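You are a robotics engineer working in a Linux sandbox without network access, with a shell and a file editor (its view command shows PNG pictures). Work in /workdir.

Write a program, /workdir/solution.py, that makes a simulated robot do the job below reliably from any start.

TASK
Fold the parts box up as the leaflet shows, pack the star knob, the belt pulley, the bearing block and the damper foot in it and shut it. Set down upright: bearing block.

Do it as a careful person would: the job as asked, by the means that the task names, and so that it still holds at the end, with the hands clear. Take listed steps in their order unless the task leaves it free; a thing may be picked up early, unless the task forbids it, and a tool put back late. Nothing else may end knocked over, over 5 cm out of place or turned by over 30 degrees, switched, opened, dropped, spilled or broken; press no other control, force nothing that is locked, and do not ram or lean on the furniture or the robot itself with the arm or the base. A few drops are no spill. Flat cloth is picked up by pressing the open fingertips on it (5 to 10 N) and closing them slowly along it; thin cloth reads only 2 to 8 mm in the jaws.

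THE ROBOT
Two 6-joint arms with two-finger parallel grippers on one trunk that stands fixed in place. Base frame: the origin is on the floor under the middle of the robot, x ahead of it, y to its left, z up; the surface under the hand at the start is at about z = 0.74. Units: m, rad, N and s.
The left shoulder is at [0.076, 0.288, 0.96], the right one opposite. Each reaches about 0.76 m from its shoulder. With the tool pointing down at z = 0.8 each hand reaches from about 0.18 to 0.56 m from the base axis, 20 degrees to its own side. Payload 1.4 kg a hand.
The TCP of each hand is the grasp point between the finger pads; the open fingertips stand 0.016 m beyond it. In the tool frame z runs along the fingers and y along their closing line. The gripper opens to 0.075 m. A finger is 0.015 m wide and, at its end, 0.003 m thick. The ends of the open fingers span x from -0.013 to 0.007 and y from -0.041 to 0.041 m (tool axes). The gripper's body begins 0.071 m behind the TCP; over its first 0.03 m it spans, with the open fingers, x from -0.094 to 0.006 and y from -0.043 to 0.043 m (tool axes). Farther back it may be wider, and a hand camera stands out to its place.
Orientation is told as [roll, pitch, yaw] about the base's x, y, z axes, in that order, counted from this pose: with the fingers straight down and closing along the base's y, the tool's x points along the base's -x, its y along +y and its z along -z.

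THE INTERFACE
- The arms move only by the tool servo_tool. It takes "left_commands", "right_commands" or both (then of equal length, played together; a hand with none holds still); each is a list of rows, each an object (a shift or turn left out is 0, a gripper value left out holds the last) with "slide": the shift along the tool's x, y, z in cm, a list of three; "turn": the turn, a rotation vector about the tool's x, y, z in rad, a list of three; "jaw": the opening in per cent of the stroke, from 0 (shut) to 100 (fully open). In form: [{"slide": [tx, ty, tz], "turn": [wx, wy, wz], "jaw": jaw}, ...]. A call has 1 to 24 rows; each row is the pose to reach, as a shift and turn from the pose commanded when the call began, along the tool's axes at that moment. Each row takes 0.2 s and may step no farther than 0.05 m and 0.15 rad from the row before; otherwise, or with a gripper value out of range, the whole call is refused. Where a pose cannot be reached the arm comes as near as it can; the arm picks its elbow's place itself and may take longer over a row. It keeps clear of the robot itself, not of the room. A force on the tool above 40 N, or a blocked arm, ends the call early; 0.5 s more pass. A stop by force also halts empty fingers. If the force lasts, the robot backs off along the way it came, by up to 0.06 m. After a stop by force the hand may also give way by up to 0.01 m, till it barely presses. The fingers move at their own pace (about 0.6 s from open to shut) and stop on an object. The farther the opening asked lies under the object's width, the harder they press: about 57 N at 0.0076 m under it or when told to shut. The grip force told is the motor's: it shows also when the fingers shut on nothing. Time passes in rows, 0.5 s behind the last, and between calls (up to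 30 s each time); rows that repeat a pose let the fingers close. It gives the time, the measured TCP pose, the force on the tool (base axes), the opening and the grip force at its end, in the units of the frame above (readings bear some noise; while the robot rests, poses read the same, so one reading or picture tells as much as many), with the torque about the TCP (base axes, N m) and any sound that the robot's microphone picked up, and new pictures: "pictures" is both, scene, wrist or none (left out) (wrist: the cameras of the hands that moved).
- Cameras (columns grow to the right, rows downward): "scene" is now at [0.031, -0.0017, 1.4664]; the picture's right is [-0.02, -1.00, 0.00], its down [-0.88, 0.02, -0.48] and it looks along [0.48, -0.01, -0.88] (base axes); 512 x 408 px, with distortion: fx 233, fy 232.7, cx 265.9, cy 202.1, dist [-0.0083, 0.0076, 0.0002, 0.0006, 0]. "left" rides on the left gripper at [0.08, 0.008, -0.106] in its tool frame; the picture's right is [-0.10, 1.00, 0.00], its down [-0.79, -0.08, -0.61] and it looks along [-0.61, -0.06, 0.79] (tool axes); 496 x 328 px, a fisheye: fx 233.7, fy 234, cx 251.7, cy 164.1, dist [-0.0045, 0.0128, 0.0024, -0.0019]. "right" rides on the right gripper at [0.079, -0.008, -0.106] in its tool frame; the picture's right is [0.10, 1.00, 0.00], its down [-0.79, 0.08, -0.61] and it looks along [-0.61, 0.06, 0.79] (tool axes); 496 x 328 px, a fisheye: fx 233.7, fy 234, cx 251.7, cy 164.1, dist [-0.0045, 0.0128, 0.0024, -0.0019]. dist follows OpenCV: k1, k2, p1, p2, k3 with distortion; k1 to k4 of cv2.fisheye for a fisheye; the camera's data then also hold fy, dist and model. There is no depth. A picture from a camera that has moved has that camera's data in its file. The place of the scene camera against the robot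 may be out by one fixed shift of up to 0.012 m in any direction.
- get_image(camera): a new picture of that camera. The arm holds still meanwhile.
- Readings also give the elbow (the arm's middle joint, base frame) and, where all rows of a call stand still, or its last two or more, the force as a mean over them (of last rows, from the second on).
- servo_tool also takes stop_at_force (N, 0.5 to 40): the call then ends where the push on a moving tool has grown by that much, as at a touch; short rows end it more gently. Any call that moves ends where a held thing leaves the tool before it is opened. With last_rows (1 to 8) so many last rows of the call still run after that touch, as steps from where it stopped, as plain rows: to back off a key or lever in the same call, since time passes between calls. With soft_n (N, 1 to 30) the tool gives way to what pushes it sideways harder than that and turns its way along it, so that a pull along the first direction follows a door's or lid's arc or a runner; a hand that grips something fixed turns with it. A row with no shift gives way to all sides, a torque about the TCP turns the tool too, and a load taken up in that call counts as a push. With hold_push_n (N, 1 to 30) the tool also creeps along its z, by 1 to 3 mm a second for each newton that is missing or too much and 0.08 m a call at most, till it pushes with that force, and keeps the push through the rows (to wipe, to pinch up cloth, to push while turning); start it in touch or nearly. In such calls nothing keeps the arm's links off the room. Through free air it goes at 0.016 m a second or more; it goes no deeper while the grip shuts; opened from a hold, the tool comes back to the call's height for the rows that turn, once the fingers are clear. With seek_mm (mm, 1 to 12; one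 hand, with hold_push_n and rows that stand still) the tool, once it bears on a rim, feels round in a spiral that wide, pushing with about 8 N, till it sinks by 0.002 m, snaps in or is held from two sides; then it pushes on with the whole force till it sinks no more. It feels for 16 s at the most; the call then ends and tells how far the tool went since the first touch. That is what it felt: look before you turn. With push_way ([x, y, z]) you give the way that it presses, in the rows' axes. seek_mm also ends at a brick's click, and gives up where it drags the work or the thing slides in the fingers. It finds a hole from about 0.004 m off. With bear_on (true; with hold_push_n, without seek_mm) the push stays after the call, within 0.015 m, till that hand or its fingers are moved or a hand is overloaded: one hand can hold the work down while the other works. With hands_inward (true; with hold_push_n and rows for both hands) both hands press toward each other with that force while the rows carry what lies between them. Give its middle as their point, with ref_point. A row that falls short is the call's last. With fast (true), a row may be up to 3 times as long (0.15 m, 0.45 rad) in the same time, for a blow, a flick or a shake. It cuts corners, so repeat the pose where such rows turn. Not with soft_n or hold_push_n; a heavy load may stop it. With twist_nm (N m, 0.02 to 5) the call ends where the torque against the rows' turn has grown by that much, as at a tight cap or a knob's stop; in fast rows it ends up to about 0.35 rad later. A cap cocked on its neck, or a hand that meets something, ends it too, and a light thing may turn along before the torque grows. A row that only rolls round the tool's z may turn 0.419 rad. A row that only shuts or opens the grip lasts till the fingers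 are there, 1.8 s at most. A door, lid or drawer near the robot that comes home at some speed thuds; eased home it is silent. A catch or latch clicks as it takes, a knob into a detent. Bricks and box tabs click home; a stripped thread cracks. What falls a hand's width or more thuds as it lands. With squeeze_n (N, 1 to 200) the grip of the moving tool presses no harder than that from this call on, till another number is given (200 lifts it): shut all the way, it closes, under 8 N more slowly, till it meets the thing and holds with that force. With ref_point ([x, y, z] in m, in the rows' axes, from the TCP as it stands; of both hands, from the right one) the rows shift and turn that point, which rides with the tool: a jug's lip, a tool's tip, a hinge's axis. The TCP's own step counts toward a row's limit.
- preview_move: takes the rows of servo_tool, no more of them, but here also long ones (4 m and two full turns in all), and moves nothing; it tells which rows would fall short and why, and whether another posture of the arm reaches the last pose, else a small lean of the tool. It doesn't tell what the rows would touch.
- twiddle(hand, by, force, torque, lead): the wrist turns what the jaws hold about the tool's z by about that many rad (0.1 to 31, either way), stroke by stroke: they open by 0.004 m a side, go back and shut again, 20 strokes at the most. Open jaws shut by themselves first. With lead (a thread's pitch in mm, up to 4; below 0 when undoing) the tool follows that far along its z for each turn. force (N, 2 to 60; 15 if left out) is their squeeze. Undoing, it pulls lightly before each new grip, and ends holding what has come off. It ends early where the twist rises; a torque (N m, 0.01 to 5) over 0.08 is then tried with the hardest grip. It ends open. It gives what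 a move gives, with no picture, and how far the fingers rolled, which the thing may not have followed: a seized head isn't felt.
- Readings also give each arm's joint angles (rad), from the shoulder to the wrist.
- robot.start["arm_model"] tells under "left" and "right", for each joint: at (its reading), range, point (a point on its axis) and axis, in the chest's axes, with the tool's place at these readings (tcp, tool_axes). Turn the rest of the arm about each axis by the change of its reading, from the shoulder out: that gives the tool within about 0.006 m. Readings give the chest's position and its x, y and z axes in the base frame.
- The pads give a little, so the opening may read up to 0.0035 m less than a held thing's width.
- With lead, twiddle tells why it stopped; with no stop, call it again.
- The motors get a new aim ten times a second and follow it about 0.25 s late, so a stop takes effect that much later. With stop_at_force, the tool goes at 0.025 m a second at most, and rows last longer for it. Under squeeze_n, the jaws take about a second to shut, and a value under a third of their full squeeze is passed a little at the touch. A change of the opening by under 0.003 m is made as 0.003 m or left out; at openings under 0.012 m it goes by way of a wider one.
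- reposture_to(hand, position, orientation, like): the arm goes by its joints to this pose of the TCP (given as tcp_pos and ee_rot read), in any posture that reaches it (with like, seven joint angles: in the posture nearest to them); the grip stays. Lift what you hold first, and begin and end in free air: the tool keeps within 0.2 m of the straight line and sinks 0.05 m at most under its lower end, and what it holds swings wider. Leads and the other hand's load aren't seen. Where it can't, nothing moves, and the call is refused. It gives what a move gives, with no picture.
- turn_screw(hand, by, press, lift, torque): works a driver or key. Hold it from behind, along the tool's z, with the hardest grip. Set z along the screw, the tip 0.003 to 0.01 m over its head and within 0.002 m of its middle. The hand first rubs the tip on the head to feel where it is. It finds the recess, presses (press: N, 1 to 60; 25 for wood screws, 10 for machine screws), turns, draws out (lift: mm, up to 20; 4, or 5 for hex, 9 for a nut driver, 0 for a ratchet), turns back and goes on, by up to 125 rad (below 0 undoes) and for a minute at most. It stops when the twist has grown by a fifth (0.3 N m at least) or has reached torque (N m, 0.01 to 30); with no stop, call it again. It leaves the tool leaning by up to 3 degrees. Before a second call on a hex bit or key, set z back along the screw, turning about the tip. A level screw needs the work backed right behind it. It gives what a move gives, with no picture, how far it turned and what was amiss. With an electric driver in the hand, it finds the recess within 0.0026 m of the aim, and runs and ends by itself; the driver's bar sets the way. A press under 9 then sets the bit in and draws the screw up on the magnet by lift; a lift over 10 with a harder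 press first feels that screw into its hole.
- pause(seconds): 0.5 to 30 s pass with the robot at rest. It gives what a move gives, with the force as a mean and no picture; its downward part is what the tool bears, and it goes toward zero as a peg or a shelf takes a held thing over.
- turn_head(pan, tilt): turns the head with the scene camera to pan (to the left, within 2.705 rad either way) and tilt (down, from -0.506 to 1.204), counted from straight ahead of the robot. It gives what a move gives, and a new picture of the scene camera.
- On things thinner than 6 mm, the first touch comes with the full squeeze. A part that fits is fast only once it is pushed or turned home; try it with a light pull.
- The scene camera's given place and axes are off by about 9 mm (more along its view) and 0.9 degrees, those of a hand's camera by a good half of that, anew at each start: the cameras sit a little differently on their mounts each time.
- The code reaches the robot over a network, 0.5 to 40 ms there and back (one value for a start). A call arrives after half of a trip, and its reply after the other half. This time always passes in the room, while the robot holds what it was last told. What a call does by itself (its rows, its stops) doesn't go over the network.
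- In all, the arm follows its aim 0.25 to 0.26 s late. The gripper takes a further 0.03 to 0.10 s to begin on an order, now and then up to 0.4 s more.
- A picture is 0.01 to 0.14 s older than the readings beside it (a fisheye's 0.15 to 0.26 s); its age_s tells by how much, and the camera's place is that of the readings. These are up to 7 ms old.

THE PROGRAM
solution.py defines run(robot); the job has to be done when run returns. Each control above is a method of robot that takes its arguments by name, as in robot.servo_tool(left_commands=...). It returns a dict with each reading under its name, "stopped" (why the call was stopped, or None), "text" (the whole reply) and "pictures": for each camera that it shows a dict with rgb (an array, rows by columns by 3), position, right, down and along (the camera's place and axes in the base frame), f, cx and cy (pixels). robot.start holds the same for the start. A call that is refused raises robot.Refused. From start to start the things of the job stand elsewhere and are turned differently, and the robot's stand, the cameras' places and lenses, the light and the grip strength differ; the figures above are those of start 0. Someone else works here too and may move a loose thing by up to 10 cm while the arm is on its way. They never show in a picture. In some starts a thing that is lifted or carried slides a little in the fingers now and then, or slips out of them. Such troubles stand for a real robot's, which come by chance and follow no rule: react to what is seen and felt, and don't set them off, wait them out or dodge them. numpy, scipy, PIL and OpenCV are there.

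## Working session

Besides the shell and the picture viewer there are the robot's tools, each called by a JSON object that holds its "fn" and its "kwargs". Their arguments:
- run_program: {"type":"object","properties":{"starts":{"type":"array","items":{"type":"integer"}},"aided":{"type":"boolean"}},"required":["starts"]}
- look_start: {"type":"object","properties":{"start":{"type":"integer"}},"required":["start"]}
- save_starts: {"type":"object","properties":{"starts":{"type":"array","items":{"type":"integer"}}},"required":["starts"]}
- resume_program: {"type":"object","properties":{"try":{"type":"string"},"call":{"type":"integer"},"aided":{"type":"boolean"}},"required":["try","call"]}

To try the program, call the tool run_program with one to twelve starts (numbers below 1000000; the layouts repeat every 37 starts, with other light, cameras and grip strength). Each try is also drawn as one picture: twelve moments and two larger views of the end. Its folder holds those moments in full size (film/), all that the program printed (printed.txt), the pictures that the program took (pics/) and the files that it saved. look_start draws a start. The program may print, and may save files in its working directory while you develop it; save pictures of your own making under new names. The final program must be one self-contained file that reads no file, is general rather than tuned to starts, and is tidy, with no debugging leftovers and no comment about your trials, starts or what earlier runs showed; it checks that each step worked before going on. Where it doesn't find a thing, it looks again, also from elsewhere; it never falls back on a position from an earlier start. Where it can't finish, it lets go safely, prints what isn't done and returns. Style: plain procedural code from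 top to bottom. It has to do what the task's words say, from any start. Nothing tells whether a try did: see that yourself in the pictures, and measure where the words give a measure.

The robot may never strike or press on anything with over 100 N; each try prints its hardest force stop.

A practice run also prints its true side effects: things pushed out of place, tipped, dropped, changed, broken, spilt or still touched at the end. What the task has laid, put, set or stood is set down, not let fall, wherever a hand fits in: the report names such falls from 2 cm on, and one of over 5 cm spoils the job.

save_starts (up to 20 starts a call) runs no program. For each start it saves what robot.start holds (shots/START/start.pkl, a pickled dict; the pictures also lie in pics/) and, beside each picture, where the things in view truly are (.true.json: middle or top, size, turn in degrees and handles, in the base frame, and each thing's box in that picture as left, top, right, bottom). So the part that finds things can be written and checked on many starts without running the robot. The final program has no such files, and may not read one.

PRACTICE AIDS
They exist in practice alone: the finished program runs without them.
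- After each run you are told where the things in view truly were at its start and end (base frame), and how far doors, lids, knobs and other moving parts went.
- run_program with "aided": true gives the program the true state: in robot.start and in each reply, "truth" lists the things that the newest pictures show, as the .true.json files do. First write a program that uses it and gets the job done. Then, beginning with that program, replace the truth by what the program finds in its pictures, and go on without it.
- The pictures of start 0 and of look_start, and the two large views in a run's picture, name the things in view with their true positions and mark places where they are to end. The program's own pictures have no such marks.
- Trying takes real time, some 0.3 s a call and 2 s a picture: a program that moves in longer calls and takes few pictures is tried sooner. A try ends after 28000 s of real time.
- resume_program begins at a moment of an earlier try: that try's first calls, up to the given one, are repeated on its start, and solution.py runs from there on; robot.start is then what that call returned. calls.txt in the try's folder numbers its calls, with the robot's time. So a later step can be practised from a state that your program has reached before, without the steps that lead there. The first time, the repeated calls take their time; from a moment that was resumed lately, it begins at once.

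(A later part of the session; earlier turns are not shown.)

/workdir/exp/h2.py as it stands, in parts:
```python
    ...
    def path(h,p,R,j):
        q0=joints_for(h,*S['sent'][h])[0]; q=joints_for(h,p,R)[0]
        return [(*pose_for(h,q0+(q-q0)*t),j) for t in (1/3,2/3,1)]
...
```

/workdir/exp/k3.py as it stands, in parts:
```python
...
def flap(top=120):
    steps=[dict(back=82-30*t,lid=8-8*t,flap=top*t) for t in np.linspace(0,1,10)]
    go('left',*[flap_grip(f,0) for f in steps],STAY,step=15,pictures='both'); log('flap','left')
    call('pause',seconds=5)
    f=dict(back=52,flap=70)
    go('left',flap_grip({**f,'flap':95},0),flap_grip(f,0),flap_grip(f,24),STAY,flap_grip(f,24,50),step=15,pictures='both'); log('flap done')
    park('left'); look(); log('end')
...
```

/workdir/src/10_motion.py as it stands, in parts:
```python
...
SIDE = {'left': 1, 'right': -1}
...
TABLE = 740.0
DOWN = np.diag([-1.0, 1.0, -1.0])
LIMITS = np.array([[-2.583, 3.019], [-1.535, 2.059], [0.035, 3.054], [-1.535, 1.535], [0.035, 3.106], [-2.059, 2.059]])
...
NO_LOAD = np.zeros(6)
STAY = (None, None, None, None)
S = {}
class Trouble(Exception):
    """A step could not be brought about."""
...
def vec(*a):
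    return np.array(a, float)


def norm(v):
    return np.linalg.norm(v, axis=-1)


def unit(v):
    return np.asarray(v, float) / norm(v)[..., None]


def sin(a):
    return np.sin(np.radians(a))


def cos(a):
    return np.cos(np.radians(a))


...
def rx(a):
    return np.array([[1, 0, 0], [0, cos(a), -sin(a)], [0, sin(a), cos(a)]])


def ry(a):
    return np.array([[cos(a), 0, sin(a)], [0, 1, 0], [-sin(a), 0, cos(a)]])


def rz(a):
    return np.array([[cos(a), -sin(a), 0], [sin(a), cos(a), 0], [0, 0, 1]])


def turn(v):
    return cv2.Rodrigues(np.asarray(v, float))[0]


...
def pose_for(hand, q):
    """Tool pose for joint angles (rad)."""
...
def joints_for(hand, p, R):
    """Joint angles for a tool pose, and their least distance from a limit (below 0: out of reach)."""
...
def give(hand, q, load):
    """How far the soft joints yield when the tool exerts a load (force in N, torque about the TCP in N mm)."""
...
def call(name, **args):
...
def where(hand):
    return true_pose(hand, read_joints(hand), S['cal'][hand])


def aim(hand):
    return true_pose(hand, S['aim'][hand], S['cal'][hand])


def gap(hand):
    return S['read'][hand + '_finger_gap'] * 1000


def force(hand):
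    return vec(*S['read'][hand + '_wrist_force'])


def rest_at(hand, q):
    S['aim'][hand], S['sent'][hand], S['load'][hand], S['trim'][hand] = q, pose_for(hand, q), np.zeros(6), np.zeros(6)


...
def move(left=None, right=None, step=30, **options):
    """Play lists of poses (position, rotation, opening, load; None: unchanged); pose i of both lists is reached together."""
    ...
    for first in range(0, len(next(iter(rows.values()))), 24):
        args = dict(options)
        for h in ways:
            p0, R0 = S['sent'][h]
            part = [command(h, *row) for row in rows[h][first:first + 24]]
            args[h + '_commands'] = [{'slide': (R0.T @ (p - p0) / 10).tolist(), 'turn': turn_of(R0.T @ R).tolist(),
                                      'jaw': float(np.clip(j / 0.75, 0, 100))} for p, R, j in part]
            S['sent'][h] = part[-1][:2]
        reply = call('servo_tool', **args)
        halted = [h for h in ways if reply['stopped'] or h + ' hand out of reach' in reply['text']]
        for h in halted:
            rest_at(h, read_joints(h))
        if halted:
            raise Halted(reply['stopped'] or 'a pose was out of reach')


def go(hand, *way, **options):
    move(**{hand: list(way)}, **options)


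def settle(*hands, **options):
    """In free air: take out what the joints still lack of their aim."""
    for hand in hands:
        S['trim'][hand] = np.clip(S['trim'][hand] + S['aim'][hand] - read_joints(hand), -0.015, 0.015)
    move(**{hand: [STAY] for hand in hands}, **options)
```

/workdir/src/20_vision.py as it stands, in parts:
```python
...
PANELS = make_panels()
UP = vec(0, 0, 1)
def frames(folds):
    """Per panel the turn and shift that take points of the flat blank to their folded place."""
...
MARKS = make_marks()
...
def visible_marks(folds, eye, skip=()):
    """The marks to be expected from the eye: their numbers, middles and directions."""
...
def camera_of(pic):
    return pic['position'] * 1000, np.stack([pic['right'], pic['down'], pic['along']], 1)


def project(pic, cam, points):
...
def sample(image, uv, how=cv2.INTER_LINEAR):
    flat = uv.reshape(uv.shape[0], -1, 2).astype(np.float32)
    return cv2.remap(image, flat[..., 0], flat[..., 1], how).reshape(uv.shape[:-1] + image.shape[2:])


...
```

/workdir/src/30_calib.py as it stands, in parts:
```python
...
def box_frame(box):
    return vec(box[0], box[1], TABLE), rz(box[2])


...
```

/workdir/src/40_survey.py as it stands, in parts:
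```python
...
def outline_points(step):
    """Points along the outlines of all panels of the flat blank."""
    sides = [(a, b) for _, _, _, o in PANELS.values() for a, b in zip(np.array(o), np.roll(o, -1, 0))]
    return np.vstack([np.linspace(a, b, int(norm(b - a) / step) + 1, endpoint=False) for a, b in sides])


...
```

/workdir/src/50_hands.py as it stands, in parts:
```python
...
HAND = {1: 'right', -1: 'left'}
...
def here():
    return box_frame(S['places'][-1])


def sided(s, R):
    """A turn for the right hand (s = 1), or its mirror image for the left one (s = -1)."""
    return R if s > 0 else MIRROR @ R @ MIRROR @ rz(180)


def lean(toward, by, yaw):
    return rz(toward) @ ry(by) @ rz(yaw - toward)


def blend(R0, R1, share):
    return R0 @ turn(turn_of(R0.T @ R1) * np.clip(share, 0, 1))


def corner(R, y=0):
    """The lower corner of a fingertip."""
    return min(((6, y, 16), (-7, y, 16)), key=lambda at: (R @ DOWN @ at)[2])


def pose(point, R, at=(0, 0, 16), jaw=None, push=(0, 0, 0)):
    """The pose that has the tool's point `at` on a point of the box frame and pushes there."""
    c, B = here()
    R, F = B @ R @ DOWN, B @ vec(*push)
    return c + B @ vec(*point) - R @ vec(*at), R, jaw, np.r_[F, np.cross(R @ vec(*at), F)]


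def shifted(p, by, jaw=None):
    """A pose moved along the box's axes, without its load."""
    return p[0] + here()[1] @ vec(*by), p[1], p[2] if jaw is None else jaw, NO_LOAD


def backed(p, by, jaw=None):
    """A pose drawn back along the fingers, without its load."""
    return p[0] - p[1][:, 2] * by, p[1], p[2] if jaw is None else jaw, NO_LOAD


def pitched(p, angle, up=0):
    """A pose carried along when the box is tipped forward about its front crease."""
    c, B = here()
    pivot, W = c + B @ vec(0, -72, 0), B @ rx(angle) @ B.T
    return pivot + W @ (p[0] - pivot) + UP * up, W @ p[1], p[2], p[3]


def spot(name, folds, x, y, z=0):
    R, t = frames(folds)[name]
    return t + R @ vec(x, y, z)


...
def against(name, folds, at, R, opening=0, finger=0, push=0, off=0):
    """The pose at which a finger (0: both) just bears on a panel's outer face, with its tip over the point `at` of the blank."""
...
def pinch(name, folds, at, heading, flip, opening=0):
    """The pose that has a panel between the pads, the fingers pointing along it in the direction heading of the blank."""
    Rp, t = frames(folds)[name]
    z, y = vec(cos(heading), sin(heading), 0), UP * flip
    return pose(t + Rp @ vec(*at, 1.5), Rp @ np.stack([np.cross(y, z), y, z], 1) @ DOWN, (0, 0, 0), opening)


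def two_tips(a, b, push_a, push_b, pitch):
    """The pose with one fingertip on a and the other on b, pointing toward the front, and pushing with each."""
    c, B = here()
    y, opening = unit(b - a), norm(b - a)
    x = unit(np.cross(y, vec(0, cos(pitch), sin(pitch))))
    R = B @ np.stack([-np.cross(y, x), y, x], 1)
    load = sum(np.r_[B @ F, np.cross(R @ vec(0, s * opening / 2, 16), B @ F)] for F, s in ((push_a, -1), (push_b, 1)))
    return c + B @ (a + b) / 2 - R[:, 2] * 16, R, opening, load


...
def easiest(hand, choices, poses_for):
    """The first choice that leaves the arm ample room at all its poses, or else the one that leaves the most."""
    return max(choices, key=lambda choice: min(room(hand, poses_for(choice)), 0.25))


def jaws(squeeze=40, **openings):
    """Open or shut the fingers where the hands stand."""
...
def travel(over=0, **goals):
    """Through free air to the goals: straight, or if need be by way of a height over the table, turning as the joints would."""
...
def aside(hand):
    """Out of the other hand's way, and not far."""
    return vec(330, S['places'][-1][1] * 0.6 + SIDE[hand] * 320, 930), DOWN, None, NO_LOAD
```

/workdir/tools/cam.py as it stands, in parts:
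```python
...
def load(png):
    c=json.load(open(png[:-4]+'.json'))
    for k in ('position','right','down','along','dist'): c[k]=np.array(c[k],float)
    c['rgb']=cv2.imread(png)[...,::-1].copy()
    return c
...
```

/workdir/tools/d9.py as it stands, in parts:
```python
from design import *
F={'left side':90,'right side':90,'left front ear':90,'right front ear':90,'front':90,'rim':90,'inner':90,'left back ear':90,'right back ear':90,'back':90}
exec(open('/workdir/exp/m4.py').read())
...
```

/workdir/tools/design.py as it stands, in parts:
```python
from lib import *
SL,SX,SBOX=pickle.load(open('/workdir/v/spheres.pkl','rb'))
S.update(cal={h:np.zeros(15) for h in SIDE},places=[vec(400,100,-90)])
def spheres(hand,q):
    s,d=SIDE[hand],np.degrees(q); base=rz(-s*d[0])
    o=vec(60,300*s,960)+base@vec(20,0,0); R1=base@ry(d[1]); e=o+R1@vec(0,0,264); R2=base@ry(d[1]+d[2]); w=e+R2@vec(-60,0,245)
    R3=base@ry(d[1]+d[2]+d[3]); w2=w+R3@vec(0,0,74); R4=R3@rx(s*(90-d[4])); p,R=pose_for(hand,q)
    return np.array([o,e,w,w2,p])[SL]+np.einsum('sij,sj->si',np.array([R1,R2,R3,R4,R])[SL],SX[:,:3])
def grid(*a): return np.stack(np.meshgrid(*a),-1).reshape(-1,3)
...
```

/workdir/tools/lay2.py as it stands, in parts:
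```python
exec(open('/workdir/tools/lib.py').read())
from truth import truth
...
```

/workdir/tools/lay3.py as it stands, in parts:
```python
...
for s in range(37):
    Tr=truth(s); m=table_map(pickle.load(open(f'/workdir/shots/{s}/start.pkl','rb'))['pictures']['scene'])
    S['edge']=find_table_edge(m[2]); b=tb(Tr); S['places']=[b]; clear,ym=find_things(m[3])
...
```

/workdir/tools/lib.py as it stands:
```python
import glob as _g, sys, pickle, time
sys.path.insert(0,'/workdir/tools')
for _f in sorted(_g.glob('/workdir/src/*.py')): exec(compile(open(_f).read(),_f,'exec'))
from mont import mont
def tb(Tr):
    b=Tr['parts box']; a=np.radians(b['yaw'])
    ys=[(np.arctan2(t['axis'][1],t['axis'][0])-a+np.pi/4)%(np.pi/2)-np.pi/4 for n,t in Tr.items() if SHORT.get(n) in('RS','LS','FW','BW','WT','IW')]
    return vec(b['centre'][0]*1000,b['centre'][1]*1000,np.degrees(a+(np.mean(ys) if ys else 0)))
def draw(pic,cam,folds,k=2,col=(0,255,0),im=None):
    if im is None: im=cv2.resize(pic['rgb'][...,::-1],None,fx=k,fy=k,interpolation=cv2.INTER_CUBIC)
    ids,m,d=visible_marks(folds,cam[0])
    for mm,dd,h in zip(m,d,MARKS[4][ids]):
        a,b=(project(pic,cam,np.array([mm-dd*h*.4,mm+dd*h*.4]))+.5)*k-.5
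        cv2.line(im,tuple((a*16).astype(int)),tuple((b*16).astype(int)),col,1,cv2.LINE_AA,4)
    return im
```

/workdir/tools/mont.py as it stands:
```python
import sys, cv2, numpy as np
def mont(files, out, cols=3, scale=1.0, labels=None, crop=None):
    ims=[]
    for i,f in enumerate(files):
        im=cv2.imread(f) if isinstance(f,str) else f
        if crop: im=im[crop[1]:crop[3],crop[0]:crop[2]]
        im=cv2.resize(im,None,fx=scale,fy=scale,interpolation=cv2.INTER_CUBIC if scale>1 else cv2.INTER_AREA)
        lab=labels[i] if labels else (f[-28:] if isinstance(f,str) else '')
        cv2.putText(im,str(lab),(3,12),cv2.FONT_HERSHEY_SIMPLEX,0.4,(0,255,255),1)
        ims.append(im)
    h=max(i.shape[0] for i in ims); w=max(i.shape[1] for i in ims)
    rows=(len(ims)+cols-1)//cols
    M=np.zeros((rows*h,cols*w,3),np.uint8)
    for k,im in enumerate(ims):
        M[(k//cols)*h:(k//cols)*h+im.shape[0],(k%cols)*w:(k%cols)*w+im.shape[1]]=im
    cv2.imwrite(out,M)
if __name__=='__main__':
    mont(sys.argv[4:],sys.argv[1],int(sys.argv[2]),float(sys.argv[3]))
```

```bash
cd /workdir; python - <<'E'
s=open('src/50_hands.py').read()
s=s.replace('''    x = unit(np.cross(y, vec(0, cos(pitch), sin(pitch))))
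    R = B @ np.stack([-np.cross(y, x), y, x], 1)
''','''    z = unit(np.cross(y, vec(0, cos(pitch), sin(pitch))))
    R = B @ np.stack([np.cross(y, z), y, z], 1)
''').replace("pointing toward the front, and pushing with each","each pushing, and the camera toward the front")
open('src/50_hands.py','w').write(s)
E
cat > src/60_fold.py <<'E'


# ---------------------------------------------------------------- folding the walls
# Card keeps about 0.6 of a bend that is held for some seconds, so each crease is bent well beyond its final angle.

TILTS = (0, 8, 16, 24)


def fold(name):
    return S['folds'].get(name, 0)


def floor_hold(hand, x, y, R=None):
    """Poses for shut fingertips that hold the box down by its floor."""
    if R is None:
        R = easiest(hand, [rx(t) @ ry(-26 * SIDE[hand]) @ rz(90) for t in TILTS + (32,)], lambda R: [pose((x, y, z), R) for z in (3, 70)])
    return lambda z=3, push=(0, 0, 0): pose((x, y, z), R, corner(R), 0, push)


def fold_side(s, attempt):
    """Lift a side wall's edge by friction until it stays off the table, then get under it and bend it far in."""
    hand, other, name = HAND[s], HAND[-s], HAND[s] + ' side'
    hold = floor_hold(other, -35 * s, 0)
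    tilt = easiest(hand, TILTS, lambda t: [pose((120 * s, 0, z), rx(t) @ ry(5 * s) @ rz(90), (0, -15 * s, 16)) for z in (0, 40)])
    steep, flat = [rx(tilt) @ ry(by * s) @ rz(90) for by in (5, 35)]

    def at(x, z, R, outward=0, up=0):
        return pose((s * x, 0, z), R, corner(R, -15 * s), 30, (s * outward, 0, up))

    def arc(a, radius, R, inward, along, hinge=86.5):
        return at(hinge + radius * cos(a) + 1.5 * sin(a), 1.5 + radius * sin(a) - 1.5 * cos(a), R,
                  -inward * cos(a) - along * sin(a), -inward * sin(a) + along * cos(a))

    def over(a, push):
        return against(name, {name: a}, (s * 120.5, 0), flat, 30, -s, push)

    travel(90, **{other: hold(10), hand: at(138, 10, steep if fold(name) < 8 else flat)})
    go(other, hold(), hold(push=(0, 0, -22)), step=10)
    if fold(name) < 8:
        push = min(20 + 3 * attempt, 27)
        go(hand, at(135, 0, steep), at(135, 0, steep, 0, -6), at(128, 0, steep, -10, -6), step=5)
        lift = [arc(a, 43, steep, push, min(3, a * 0.3), 85) for a in (3, 12, 20, 28)]
        move(**{other: [hold(push=(0.6 * s * push, 0, -28))], hand: [at(128, 0, steep, -push, -5), *lift] + [STAY] * 6}, step=4)
        move(**{other: [hold(push=(0, 0, -22))], hand: [arc(24, 43, steep, 0, 0), at(140, 20, steep), at(140, 6, flat)]}, step=15)
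    top = 149 + (np.clip(87 - fold(name), 0, 8) if fold(name) > 70 else 0)
    go(hand, at(136, 1.7, flat, 0, -4), at(124, 1.7, flat, -6, -3), arc(15, 38, flat, 3, 2), arc(30, 36, flat, 2, 3), step=5)
    go(hand, *[arc(a, 33, flat, 0, 4) for a in range(45, 80, 10)], *[over(a, 4) for a in range(85, 136, 10)], over(top, 12), STAY, step=8)
    call('pause', seconds=6)
    go(hand, *[over(a, 0) for a in range(140, 75, -15)], at(120, 70, flat), step=12)
    go(other, hold(), hold(70))
    S['folds'].update({name: 87, hand + ' front ear': -12, hand + ' back ear': -12})


def sweep_ear(hand, name, at_angle):
    """Bend an ear far in with the shut fingertips; at_angle(angle, push, off) gives their pose."""
    first, top = fold(name) - 14, 149 + (np.clip(85 - fold(name), 0, 8) if fold(name) > 65 else 0)
    travel(100, **{hand: at_angle(first, 0, 10)})
    go(hand, *[at_angle(a, 1, 0) for a in np.linspace(first, top, int((top - first) / 8) + 2)], step=10)
    call('pause', seconds=6)
    go(hand, *[at_angle(a, 0, 0) for a in np.linspace(top, 72, 6)], shifted(at_angle(72, 0, 2), (0, 0, 65)), step=15)
    S['folds'][name] = 84


def fold_front_ear(s, attempt):
    hand, other, name = HAND[s], HAND[-s], HAND[s] + ' front ear'
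    hold = floor_hold(other, -35 * s, 25)

    def at_angle(a, push, off):
        late = np.clip((a - 50) / 40, 0, 1)
        R = sided(s, lean(-20 - 0.3 * a, 30 - 8 * late, 55))
        return against(name, {**S['folds'], name: a}, (s * (96 + 20 * late), -116.2 + 10 * late), R, 0, 0, push, off)

    travel(90, **{other: hold(10), hand: shifted(at_angle(fold(name) - 14, 0, 10), (0, 0, 75))})
    go(other, hold(), hold(push=(0, 0, -15)), step=10)
    sweep_ear(hand, name, at_angle)
    go(other, hold(), hold(70))


def take_wall(hand, y, tilt, lean_out=0):
    """Grip the side wall on the hand's own side from above. Gives a function for the grip's pose."""
    s = -SIDE[hand]

    def grip(opening=0):
        return pose((86 * s, y, 25), rx(tilt) @ ry(lean_out * s) @ rz(90), (0, 0, 0), opening)

    travel(90, **{hand: backed(grip(26), 50)})
    settle(hand)
    go(hand, grip(26), step=15)
    jaws(**{hand: 0})
    if not 0.5 < gap(hand) < 8:
        raise Trouble('the side wall is not between the fingers')
    return grip


def leave_wall(hand, grip):
    jaws(**{hand: 26})
    go(hand, backed(grip(26), 60))


def slide_box(hand, grip, goal):
    """Bring the box, held by a wall, to another place."""
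    S['places'].append(goal)
    go(hand, shifted(grip(), (0, 0, 1)), grip(), step=15)


def crease_front(attempt):
    """Tip the box forward, so that the table bends the front wall up and a finger can get under it."""
    travel(right=aside('right'))
    grip = take_wall('left', -38, -15, 3)
    slide_box('left', grip, work_place('front'))
    top = 50 + 4 * attempt
    go('left', *[pitched(grip(), a, 3) for a in np.linspace(0, top, 5)], step=10)
    call('pause', seconds=3)
    go('left', *[pitched(grip(), a, 1) for a in np.linspace(top, 0, 6)], step=15)
    leave_wall('left', grip)
    S['folds']['front'] = 22


def roll_front(attempt):
    """Raise the front wall, roll the inner wall over the ears and squeeze the two together."""
    hold = floor_hold('left', -38, 32, lean(-158, 25, 43))
    leaning, upright = ry(26) @ lean(-90, 8, 180), ry(26) @ rz(180)

    def under(front, rim, inner, along, push=2):
        opening = np.clip(front * 0.6, 14, 46) if rim < 10 else 46
        return against('inner', {'front': front, 'rim': rim, 'inner': inner}, (20, -121.5 - along), leaning, opening, -1, push)

    def down(z, push):
        return pose((20, -68.2, z), upright, corner(upright), 46, push)

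    travel(100, left=hold(10), right=pose((20, -178, 15), leaning, (0, -7, 16), 14))
    go('left', hold(), hold(push=(0, 0, -20)), step=10)
    go('right', *[under(*key) for key in ((22, 2, 2, 29, 0), (45, 6, 5, 27), (70, 8, 7, 30), (90, 8, 7, 33), (92, 15, 12, 33, 4), (92, 35, 13, 33, 4),
                                          (92, 55, 14, 33, 4), (91, 75, 15, 32, 4), (90, 92, 21, 30, 4), (90, 97, 35, 29, 4))], step=6)
    S['folds'].update(front=90, rim=80, inner=100)
    go('right', down(17, (0, 0, -3)), down(3.5, (0, -2, -2)), STAY, step=4)
    for opening in (14, 8, 6, 10.5):
        jaws(200, right=opening)
    call('pause', seconds=2)
    jaws(200, right=24)
    go('right', pose((20, -68, 80), upright, corner(upright)))
    go('left', hold(), hold(70))


def seat_front(attempt):
    """Press the rim until the inner wall's tabs click into the floor."""
    x = (0, 45, -45)[attempt % 3]
    R = easiest('right', [rx(t) @ ry(10 + t) @ rz(90) for t in (0, 5, 10, 15)], lambda R: [pose((x, -68, z), R) for z in (45, 70)])

    def press(z, push=0):
        return pose((x, -68, z), R, jaw=0, push=(0, 0, -push))

    travel(left=aside('left'))
    travel(80, right=press(56))
    settle('right')
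    go('right', press(47), press(46, 10), press(46, 20), press(46, 28), STAY, STAY, press(47), press(80), step=10)
    S['folds'].update(front=90, rim=90, inner=90)


def fold_back_ear(s, attempt):
    hand, other, name = HAND[s], HAND[-s], HAND[s] + ' back ear'
    R = turn(np.radians([25, 28, 0] if s > 0 else [3, -15, 0])) @ rz(78)
    travel(**{hand: aside(hand)})
    grip = take_wall(other, -30, 10) if s > 0 else take_wall(other, -15, 30)
    slide_box(other, grip, work_place('lid'))
    sweep_ear(hand, name, lambda a, push, off: against(name, {**S['folds'], name: a}, (108 * s, 106.2), R, 0, 0, push, off))
    travel(**{hand: aside(hand)})
    leave_wall(other, grip)


# ---------------------------------------------------------------- folding the lid

def wing_grip(s, folds, opening=0):
    return pinch(HAND[s] + ' wing', folds, (104 * s, 200), -90 - s * K['heading'][s], s, opening)


def flap_grip(folds, opening=0):
    return pinch('flap', folds, (-42, 270), -52, -1, opening)


K = {'heading': {1: 72, -1: 68}, 'fork': (32, 46, 60), 'wall': (-15, 30), 'top': {1: 112, -1: 112}}


def raise_lid():
    """The right hand tips the box a little; the left one forks the left wing, raises back wall and lid, and grips the wing."""
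    travel(left=aside('left'))
    grip = take_wall('right', *K['wall'])
    slide_box('right', grip, work_place('lid'))
    start, end = sided(-1, turn(np.radians([*K['fork'][:2], 0])) @ rz(K['fork'][2])), here()[1].T @ wing_grip(-1, {'back': 90})[1] @ DOWN

    def fork(tip, angle, off=0):
        late = (angle / 90) ** 2
        R = rx(-tip) @ blend(start, end, late)
        return pitched(against('left wing', {'back': angle}, (-96 + 8 * late, 182 + 15 * late), R, 60 - 40 * late, 1, min(angle / 10, 1.5), off), tip)

    go('right', pitched(grip(), 12), step=15)
    travel(120, left=shifted(fork(12, 0, 6), (-45, 0, 0)))
    go('left', fork(12, 0, 6), step=15)
    steps = ((12, 0), (12, 8), (6, 18), (0, 30), (0, 45), (0, 60), (0, 70), (0, 80), (0, 90))
    S['folds'].update(back=90)
    move(right=[pitched(grip(), tip) for tip, _ in steps], left=[fork(*key) for key in steps], step=15)
    go('left', wing_grip(-1, S['folds'], 14))
    jaws(left=0)
    if not 0.5 < gap('left') < 8:
        raise Trouble('the left wing is not between the fingers')
    call('pause', seconds=3)
    leave_wall('right', grip)


def swing_wing(s):
    hand, name, top = HAND[s], HAND[s] + ' wing', K['top'][s]
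    go(hand, *[wing_grip(s, {'back': 90, name: a}) for a in np.linspace(0, top, 10)], STAY, step=15)
    call('pause', seconds=5)
    go(hand, *[wing_grip(s, {'back': 90, name: a}) for a in np.linspace(top, 62, 5)], step=15)
    S['folds'][name] = 62


def take_edge(hand, grip, what):
    """Come at a panel from its free edge and grip it."""
    travel(**{hand: backed(grip, 45, 34)})
    settle(hand)
    go(hand, backed(grip, 0, 34), step=15)
    jaws(**{hand: 0})
    if not 0.5 < gap(hand) < 8:
        raise Trouble(what + ' is not between the fingers')


def fold_lid(attempt):
    """Raise the lid and crease its wings and its flap."""
    raise_lid()
    travel(right=shifted(wing_grip(1, S['folds']), (60, -60, 0), 34))
    take_edge('right', wing_grip(1, S['folds']), 'the right wing')
    swing_wing(-1)
    swing_wing(1)
    jaws(left=22)
    go('left', backed(wing_grip(-1, S['folds'], 22), 45))
    take_edge('left', flap_grip({'back': 84, 'lid': 6}), 'the flap')
    jaws(right=22)
    go('right', backed(wing_grip(1, S['folds'], 22), 45))
    travel(right=aside('right'))
    S['folds'].update(back=52)
    go('left', *[flap_grip({'back': 84 - 32 * t, 'lid': 6 - 6 * t, 'flap': 112 * t}) for t in np.linspace(0, 1, 10)], STAY, step=15)
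    call('pause', seconds=5)
    go('left', flap_grip({'back': 52, 'flap': 90}), flap_grip({'back': 50, 'flap': 65}), step=15)
    S['folds'].update(back=48, flap=63)
    jaws(left=30)
    go('left', backed(flap_grip({'back': 50, 'flap': 65}, 30), 50))


def work_place(stage):
    """Where the box is to stand: as far right as the things there allow, and far enough from the table's edge."""
    x = max(370, S['edge'] + 80) if stage in ('lid', 'shut') else max(425, S['edge'] + 112)
    return vec(x, max(S['taken'] + {'flat': 160, 'front': 122, 'lid': 122, 'shut': 100}[stage], 70), -90)
E
cat > src/80_shut.py <<'E'


# ---------------------------------------------------------------- shutting

def lid_folds(angle, wings=60):
    """The folds with the lid turned by angle from lying flat behind the box (180: shut)."""
    back = min(angle, 90)
    return {**S['folds'], 'back': back, 'lid': angle - back, 'left wing': wings, 'right wing': wings}


def astride(angle, wings, down=3, inward=0, ahead=6, up=0):
    """The left hand with one fingertip on the flap's root and the other on the left wing."""
    folds = lid_folds(angle, wings)
    on_top = spot('lid', folds, -50, 247.1) + [0, -ahead, up]
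    return two_tips(on_top, spot('left wing', folds, -103.7, 212.8), vec(0, 0, -down), vec(inward, 0, 0), K['astride'])


def straddle(angle, wings, down=0, inward=0, off=0, along=90, x=56, wide=False):
    """The right hand with one fingertip on the lid and the other on the right wing, or wide of it."""
    folds = lid_folds(angle, wings)
    on_lid = spot('lid', folds, x, 114.8 + along, -off) + [0, 5, 0]
    outer = on_lid + [45, 0, -20] if wide else spot('right wing', folds, 103.7, 118.8 + along) + [0, 5, 0]
    return two_tips(outer, on_lid, vec(-inward, 0, 0), frames(folds)['lid'][0][:, 2] * down, K['straddle'])


K.update(astride=5, straddle=8, rest=33)


def stand_lid():
    """The right hand holds the front wall; the left one pushes the lid over the vertical and pins it by the flap's root."""
    low, high = turn(np.radians([21, -44, 0])) @ rz(115), rx(5) @ ry(-45) @ rz(90)
    R = ry(35) @ rz(180)

    def front(opening=0, down=0):
        return pose((42, -68.2, 29), R, corner(R), opening, (0, 0, -down))

    def behind(angle, x, along, opening, push, off=0):
        return against('lid', lid_folds(angle), (x, 114.8 + along), blend(low, high, (angle - 45) / 50), opening, -1, push, off)

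    def on_flap(angle, along, down, up=0):
        return pose(spot('flap', lid_folds(angle), -54, 247.1 + along) + UP * up, high, (0, -30, 16), 60, (0, 0, -down))

    first = behind(fold('back') + fold('lid') - 10, -66, 55, 0, 0, 6)
    travel(100, right=backed(front(26), 45), left=shifted(first, (-60, 0, 0)))
    settle('right')
    go('right', front(26), step=12)
    jaws(right=0)
    if not 5 < gap('right') < 16:
        raise Trouble('the front wall is not between the fingers')
    move(right=[front(0, 5)], left=[first], step=15)
    settle('left')
    keys = ((55, -66, 60, 0, 2), (70, -64, 72, 0, 2), (85, -60, 92, 20, 2), (100, -56, 108, 50, 2), (112, -54, 120, 60, 1.5))
    S['folds'].update(back=90, lid=26)
    go('left', *[behind(*key) for key in keys], step=12)
    go('left', on_flap(113, 0, 0, 8), on_flap(113, 7, 0, 3), on_flap(116, 6, 3.5), step=12)
    jaws(right=26)
    go('right', backed(front(26), 30), shifted(backed(front(), 30), (110, -10, 20)), step=20)


def wings_in():
    """Press both wings in beyond a right angle and lower the lid until they are between the side walls."""
    def play(*keys):
        move(left=[astride(angle, wings, left, inward, 4, up) for angle, wings, inward, left, up, _, _ in keys],
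             right=[straddle(angle, wings - 3, right, inward * 0.85, off) for angle, wings, inward, _, _, right, off in keys], step=6)

    rest = min(fold('left wing'), fold('right wing'), 64)
    ready = straddle(122, rest - 15, off=8)
    move(left=[astride(118, rest - 15), astride(122, rest - 8)], right=[shifted(ready, (50, 10, 25)), ready], step=20)
    settle('right')
    play((122, rest, 0, 3, 0, 0, 6), (122, 80, 2, 3, 0, 0, 4), (123, 99, 4.5, 3, 0, 0, 2), (125, 99, 4.5, 2, 0, 1, 0), (127, 99, 4.5, 0, 9, 2, 0))
    S['folds'].update({'lid': 64, 'left wing': 90, 'right wing': 90})
    play((135, 99, 4.5, 0, 9, 2, 0), (143, 99, 4.5, 0, 9, 2, 0), (151, 97, 4, 0, 9, 2, 0))
    play((153, 80, 0, 0, 9, 2.5, 0), (154, 70, 0, 0, 9, 2.5, 0))


def flap_in():
    """The right hand bears on the lid while the left one pushes the flap behind the front wall; then the lid is pressed home."""
    def bear(angle, push, off=0, along=42):
        return straddle(angle, 70, push, 0, off, along, 52, True)

    def tuck(y, z, push=0):
        R = rx(15) @ ry(-40)
        return pose((-5, y, z), R, (6, 2.6, 16), 0, (0, push, 0))

    left = (*aim('left'), None, NO_LOAD)
    move(left=[shifted(left, (-20, 0, 25)), shifted(left, (-40, -50, 30), 0)],
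         right=[straddle(154, 70, 2.5, wide=True), bear(152, 2, along=36)], step=12)
    go('left', tuck(-105, 85), tuck(-100, 50), step=20)
    settle('left')
    go('right', bear(157, 7), step=5)
    go('left', tuck(-80, 49), tuck(-68, 49, 4), tuck(-57, 48, 6), step=5)
    go('right', bear(164, 11), bear(170, 12), step=3)
    S['folds'].update(lid=90, flap=90)
    go('left', tuck(-75, 52), tuck(-95, 70), step=8)
    go('right', bear(175, 14), bear(180, 18), STAY, step=4)
    call('pause', seconds=6)
    go('right', bear(180, 0), bear(180, 0, 60), step=10)


def shut_lid(attempt):
    stand_lid()
    wings_in()
    flap_in()
E
python - <<'E'
import sys; sys.path.insert(0,'/workdir/tools')
import numpy as np
exec(open('/workdir/src/10_motion.py').read())
print((rx(15)@ry(-40)@DOWN)[1,1])
E
```

```text
0.9659258262890683
```

```bash
cd /workdir; python - <<'E'
import sys; sys.path.insert(0,'tools')
from lib import *
L=pickle.load(open('v/lay.pkl','rb'))
names=set(n for l in L.values() for n in l['T'] if not n.startswith('parts box')); print(names)
for s,l in L.items():
    for n,t in l['T'].items():
        if n in names-{'star knob','belt pulley','bearing block','damper foot','order tray'}: print(s,n,t['centre'],t['size'],t['yaw'],t['tilt'])
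E
```

```text
{'star knob', 'blue t-shirt', 'bearing block', 'damper foot', 'shirt basket', 'order tray', 'belt pulley'}Traceback (most recent call last):
  File "<stdin>", line 7, in <module>
KeyError: 'size'
```

View /workdir/start0/pics/000_scene.png

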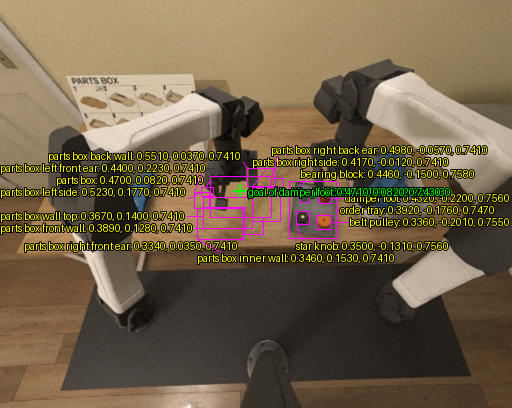

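```bash
cd /workdir; cat > src/90_dev.py <<'E'


# ---- dev only
import pickle
np.set_printoptions(precision=1, suppress=True, linewidth=170)
SHORT={'parts box '+k:v for k,v in {'right side':'RS','left side':'LS','right front ear':'RFE','left front ear':'LFE','right back ear':'RBE','left back ear':'LBE','front wall':'FW','wall top':'WT','inner wall':'IW','back wall':'BW','lid':'LID','lid flap':'FL','left lid wing':'LW','right lid wing':'RW'}.items()}
MINE={'RS':'right side','LS':'left side','RFE':'right front ear','LFE':'left front ear','RBE':'right back ear','LBE':'left back ear','FW':'front','WT':'rim','IW':'inner','BW':'back','LID':'lid','FL':'flap','LW':'left wing','RW':'right wing'}
def T():
    return {t['name']:t for t in S['reply'].get('truth',[])}
def tb(Tr):
    b=Tr['parts box']; a=np.radians(b['yaw'])
    ys=[(np.arctan2(t['axis'][1],t['axis'][0])-a+np.pi/4)%(np.pi/2)-np.pi/4 for n,t in Tr.items() if SHORT.get(n) in('RS','LS','FW','BW','WT','IW')]
    return vec(b['centre'][0]*1000,b['centre'][1]*1000,np.degrees(a+(np.mean(ys) if ys else 0)))
def tf(Tr):
    return {MINE[v]:Tr[k]['now'] for k,v in SHORT.items() if k in Tr}
def ts(only=None):
    t=T(); b=t.get('parts box')
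    s=f"[{b['centre'][0]*1000:.0f} {b['centre'][1]*1000:.0f} {b['yaw']:.0f}"+(f" z{b['centre'][2]*1000:.0f} t{b['tilt']}" if b['tilt'] else '')+'] ' if b else ''
    return s+' '.join(f"{v}{t[k]['now']:.0f}" for k,v in SHORT.items() if k in t and abs(t[k]['now'])>0.4 and (only is None or v in only))
def hs(h):
    p,R=where(h); a,A=aim(h); B=rz(S['places'][-1][2])
    return f"{h[0]} e{B.T@(p-a)} F{np.round(B.T@force(h)).astype(int)} g{gap(h):.0f}"
def log(tag,*hands,only=None):
    print(tag,*[hs(h) for h in hands],ts(only),S['reply'].get('heard') or '')
E
cat > tools/lib.py <<'E'
import glob as _g, sys, pickle, time
sys.path.insert(0,'/workdir/tools')
for _f in sorted(_g.glob('/workdir/src/*.py')): exec(compile(open(_f).read(),_f,'exec'))
from mont import mont
def draw(pic,cam,folds,k=2,col=(0,255,0),im=None):
    if im is None: im=cv2.resize(pic['rgb'][...,::-1],None,fx=k,fy=k,interpolation=cv2.INTER_CUBIC)
    ids,m,d=visible_marks(folds,cam[0])
    for mm,dd,h in zip(m,d,MARKS[4][ids]):
        a,b=(project(pic,cam,np.array([mm-dd*h*.4,mm+dd*h*.4]))+.5)*k-.5
        cv2.line(im,tuple((a*16).astype(int)),tuple((b*16).astype(int)),col,1,cv2.LINE_AA,4)
    return im
E
cat > tools/dry.py <<'E'
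exec(open('/workdir/tools/lib.py').read())
import inspect
SL,SX,SBOX=pickle.load(open('/workdir/v/spheres.pkl','rb'))
def spheres(hand,q):
    s,d=SIDE[hand],np.degrees(q); base=rz(-s*d[0])
    o=vec(60,300*s,960)+base@vec(20,0,0); R1=base@ry(d[1]); e=o+R1@vec(0,0,264); R2=base@ry(d[1]+d[2]); w=e+R2@vec(-60,0,245)
    R3=base@ry(d[1]+d[2]+d[3]); w2=w+R3@vec(0,0,74); R4=R3@rx(s*(90-d[4])); p,R=pose_for(hand,q)
    return np.array([o,e,w,w2,p])[SL]+np.einsum('sij,sj->si',np.array([R1,R2,R3,R4,R])[SL],SX[:,:3])
def grid(*a): return np.stack(np.meshgrid(*a),-1).reshape(-1,3)
BODY=np.vstack([grid(np.linspace(-94,6,7),np.linspace(-45,45,7),[-71]),grid(np.linspace(-94,6,7),[-55,55],[-85,-110]),grid([-94,6],np.linspace(-45,45,5),[-90,-110]),grid([30,65,102],[-20,0,20],[-95,-130])])
def hand_points(opening,h0=6):
    h,u,v=[a.ravel() for a in np.meshgrid(np.arange(h0,86,7),np.linspace(0,1,5),[0,1])]
    return np.vstack([BODY]+[np.stack([6-u*(13+h),s*(opening/2+v*(2.6+0.27*h)),16-h],1) for s in (1,-1)])
def panel_gap(pts,folds):
    best=(99,'')
    for n,(R,t) in frames(folds).items():
        if (abs(R[2,2]-1)<1e-6 and abs(t[2])<1e-6): continue
        a=(pts-t)@R; o=np.array(PANELS[n][3],float)
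        if n=='inner': o=o[[0,1,10,11]]
        way=unit(np.roll(o,-1,0)-o); d=a[:,None,:2]-o
        out=np.maximum(-(way[:,0]*d[...,1]-way[:,1]*d[...,0]).min(1),0)
        best=min(best,(np.hypot(out,a[:,2]-1.5).min()-1.5,n))
    return best
def margins(poses,moving,folds=None,free=False):
    m={}; sp={}; c,B=here()
    for h,(p,R,j,load) in poses.items():
        q,_=joints_for(h,p,R); k=h[0]; sp[h]=spheres(h,q+give(h,q,load))
        if h not in moving: continue
        lim=np.minimum(q-LIMITS[:,0],LIMITS[:,1]-q); lim[2]=9
        m[k+'q%d'%(lim.argmin()+1)]=np.degrees(lim.min())*2-10
        w=p-R@vec(44,0,166.3)-vec(60,300*SIDE[h],960); ph=q[1:4].sum()
        m[k+'reach']=516.2-np.hypot(np.hypot(*w[:2])-20-74*np.sin(ph),w[2]-74*np.cos(ph))-15
        m[k+'plate']=(norm(sp[h]-np.clip(sp[h],[-300,-500,SBOX[1]],[SBOX[0],500,SBOX[2]]))-SX[:,3])[2:].min()-8
        m[k+'table']=min((p+BODY@R.T)[:,2].min(),(spheres(h,q)[:,2]-SX[:,3])[:21].min())-TABLE-20
        pts=p+hand_points(j or 0,0)@R.T
        m[k+'tray']=np.maximum(pts[:,1]-S['taken'],pts[:,2]-np.where(pts[:,1]>S['taken']-15,754,775)).min()-5
        m[k+'easel']=np.maximum(S.get('easel',600)+np.maximum(pts[:,2]-740,0)*.2-pts[:,0],230-pts[:,1]).min()
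        if folds is not None:
            g,n=panel_gap((p+hand_points(j or 0,0 if free else 40)@R.T-c)@B,folds); m[k+':'+n]=(g-4)*3
    m['arms']=(norm(sp['left'][:,None]-sp['right'])-SX[:,3][:,None]-SX[:,3]).min()-12
    return m
DRY={'rows':{},'now':{},'out':{},'time':0,'panels':True}
_command=command
def command(hand,p,R,opening,load):
    DRY['rows'].setdefault(hand,[]).append((p,R,opening,load)); S['aim'][hand],S['jaw'][hand],S['load'][hand]=joints_for(hand,p,R)[0],opening,load
    return p,R,opening
def call(name,**a):
    DRY['time']+=a.get('seconds',0)+.5
    if name=='servo_tool':
        st=inspect.stack(0); free=any(f.function=='travel' for f in st)
        f=next(f for f in st[1:] if f.function not in('move','go','travel','jaws','settle','play'))
        rows=DRY['rows']; n=len(next(iter(rows.values()))); DRY['time']+=n*.2
        for i in range(n):
            for h in rows: DRY['now'][h]=rows[h][i]
            if i%2 and i<n-1: continue
            for k,v in margins(DRY['now'],rows,S['folds'] if DRY['panels'] else None,free).items():
                if v<DRY['out'].get(k,(999,))[0]: DRY['out'][k]=(round(v),f.lineno)
        DRY['rows']={}
    return {'stopped':None,'text':''}
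gap=lambda h:6
read_joints=lambda h:S['aim'][h]
def reset(taken,edge,stage,folds={},off=(0,0,0),at=None):
    S.clear(); S.update(taken=taken,edge=edge,folds=dict(folds),heard='',views=[]); S.update({k:{} for k in('aim','sent','load','trim','lag','jaw','cal')})
    S['places']=[work_place(stage)+off]
    for h in SIDE: S['cal'][h]=np.zeros(15)
    for h in SIDE:
        p=(at or look_pose)(h); rest_at(h,joints_for(h,*p[:2])[0]); S['jaw'][h]=75; DRY['now'][h]=(p[0],p[1],75,NO_LOAD)
    DRY['out']={}; DRY['time']=0
def back(): travel(**{h:look_pose(h) for h in SIDE})
F1={'left side':87,'left front ear':-12,'left back ear':-12}; F2={**F1,'right side':87,'right front ear':-12,'right back ear':-12}
F3={**F2,'left front ear':84,'right front ear':84}; F4={**F3,'front':90,'rim':90,'inner':90}; F5={**F4,'left back ear':85,'right back ear':85}
F6={**F5,'back':45,'left wing':65,'right wing':65,'flap':63}
STAGES={'ls':('flat',{},lambda:fold_side(-1,0)),'rs':('flat',F1,lambda:fold_side(1,0)),'re':('flat',F2,lambda:fold_front_ear(1,0)),'le':('flat',{**F2,'right front ear':84},lambda:fold_front_ear(-1,0)),
 'crease':('flat',F3,lambda:crease_front(0)),'roll':('front',{**F3,'front':22},lambda:roll_front(0)),'seat':('front',F4,lambda:seat_front(0)),
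 'lb':('front',F4,lambda:fold_back_ear(-1,0)),'rb':('lid',{**F4,'left back ear':85},lambda:fold_back_ear(1,0)),'lid':('lid',F5,lambda:fold_lid(0)),'shut':('shut',F6,lambda:shut_lid(0))}
CASES=[(-150,219),(-100,276),(-45,195),(0,192),(39,336),(60,225),(108,270),(105,190)]
def trial(name,case,off=(0,0,0),ret=True):
    st,f,fn=STAGES[name]; reset(*case,st,f,off); fn()
    if ret: back()
    return sorted((v,k) for k,v in DRY['out'].items())
def report(names,cases=CASES,lim=10,off=(0,0,0)):
    for name in names:
        W={}
        for c in cases:
            for (v,l),k in trial(name,c,off):
                if v<lim: W.setdefault((k,l),[]).append(f'{c[0]}:{v}')
        print(name,'%.0fs'%DRY['time'],' | '.join(f'{k}@{l} '+(' '.join(v) if len(v)<len(cases) else 'all '+v[0]+' '+v[-2]) for (k,l),v in W.items()))
if __name__=='__main__': report(sys.argv[1:] or STAGES)
E
cat > src/55_look.py <<'E'


# ---------------------------------------------------------------- looking

def watching(point, R, distance, opening=75):
    """The pose from which a hand's camera sees a point of the box frame, clear of the fingers."""
    return pose(point, R, vec(80, 0, -106) + vec(-0.38, 0, 0.925) * distance, opening)


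def look_pose(hand):
    s = -SIDE[hand]
    choices = [watching((15 * s, 0, 20), rx(t) @ ry(by * s) @ rz(90), 275) for t, by in ((0, 22), (8, 26), (12, 32), (16, 38))]
    return easiest(hand, choices, lambda p: [p])
E
time python tools/dry.py
```

```text
ls 29s arms@43 -150:6 -100:6 -45:9 0:7 39:9 | rreach@37 0:7 39:1 60:2 108:7 | rtable@38 108:9 105:9
rs 30s arms@43 all -150:8 108:-9 | rtray@44 -100:2 -45:-8 0:-8 39:-10 60:-10 108:-10 105:-10 | rreach@37 0:7 | rreach@43 108:-14 105:-12
re 24s r:right front ear@58 all -150:-10 108:-10 | rtray@57 all -150:5 108:-10 | rreach@73 0:7 | rreach@60 108:-3 | rreach@58 105:-1
le 24s l:left front ear@58 all -150:-10 108:-10 | rreach@73 -45:0 0:0 39:7 60:8 108:-7 105:-5 | r:right side@74 39:7 60:7 | r:right side@76 108:1 105:1 | rtable@74 108:9 105:9
crease 23s l:left side@89 all -150:-14 108:-14 | rreach@108 0:7
roll 33s r:rim@138 all -150:-16 108:-16 | r:front@138 all -150:-15 108:-15 | r:right front ear@138 all -150:-12 108:-12 | r:inner@133 all -150:-10 108:-10 | arms@69 -150:-6 -100:-6 -45:-6 0:-6 39:-2 108:-1 105:-2 | rplate@131 -150:-6 -100:-6 -45:-6 0:-6 60:-6 108:-6 105:-6 | rtray@133 -45:3 0:3 39:3 60:3 108:3 105:3 | arms@142 60:-4 | rreach@141 108:-23 105:-21
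seat 11s rreach@156 108:6 105:8
lb 34s r:right side@89 all -150:-9 108:-9 | rplate@69 -150:9 -100:9 -45:9 0:9 60:9 108:9 105:9 | leasel@58 39:2 | rreach@89 108:4 | rreach@88 105:6
rb 36s l:left side@89 all -150:-4 108:-4 | r:right back ear@58 all -150:-2 108:-2 | r:right side@58 all -150:-1 108:-1 | rtray@57 -45:-4 0:-4 39:-4 60:-4 108:-4 105:-4
lid 94s l:left wing@201 all -150:-12 108:-12 | r:right side@89 all -150:-9 108:-9 | l:flap@220 all -150:-6 108:-3 | r:right wing@223 all -150:-5 108:-5 | rplate@231 -150:9 -100:9 -45:9 0:9 60:9 108:9 105:9 | arms@214 -45:9 39:8 60:4 | lq6@212 0:-2 | arms@212 0:4 | leasel@198 39:-27 | lq6@201 39:-20 60:-37 108:-55 105:-54 | lq4@221 39:-4 | lq4@220 60:4 | rreach@212 108:-36 105:-32 | lq4@201 108:-29 105:-28 | rq4@214 108:9
shut 56s r:lid@70 all -150:-16 108:-16 | l:flap@91 all -150:-16 108:-16 | r:flap@70 all -150:-13 108:-13 | l:left wing@51 all -150:-8 108:-8 | leasel@44 all -150:6 108:6 | arms@69 all -150:7 108:9 | rtray@95 0:5 39:5 60:5 108:5 105:5 | rreach@68 39:9 | rreach@69 108:-3 105:-1
real	0m22.770s
user	0m22.596s
sys	0m0.129s
```

```bash
cd /workdir; cat > tools/lay4.py <<'E'
from lib import *
L=pickle.load(open('v/lay.pkl','rb')); ims=[]
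YM={17:-113,31:-100,22:57,10:74,16:-31,3:-92,2:-20}
for s in range(37):
    pic=pickle.load(open(f'shots/{s}/start.pkl','rb'))['pictures']['scene']; l=L[s]
    k=3.4; xs=np.arange(820,330,-k); ys=np.arange(600,-20,-k)
    Y,X=np.meshgrid(ys,xs); im=sample(pic['rgb'],project(pic,camera_of(pic),np.stack([X,Y,0*X+740],-1)))[...,::-1].copy()
    px=lambda p:(np.stack([(600-p[...,1])/k,(820-p[...,0])/k],-1)).astype(np.int32)
    ym=YM.get(s,l['ym']); hull=cv2.convexHull(outline_points(30).astype(np.float32))[:,0]
    for pl,col in ((vec(max(400,l['edge']+112),max(ym+168,70),-90),(0,0,255)),(vec(max(432,l['edge']+112),max(ym+122,70),-90),(255,0,0))):
        c,B=box_frame(pl); cv2.polylines(im,[px(np.c_[hull,np.zeros(len(hull))]@B.T+c)],True,col,1)
    cv2.putText(im,str(s),(150,14),0,.5,(0,255,255),2); ims.append(im)
ims+=[ims[0]*0]*3
cv2.imwrite('v/a.png',np.vstack([np.hstack(ims[i*8:i*8+8]) for i in range(5)]))
E
python tools/lay4.py
```

```text
(no output)
```

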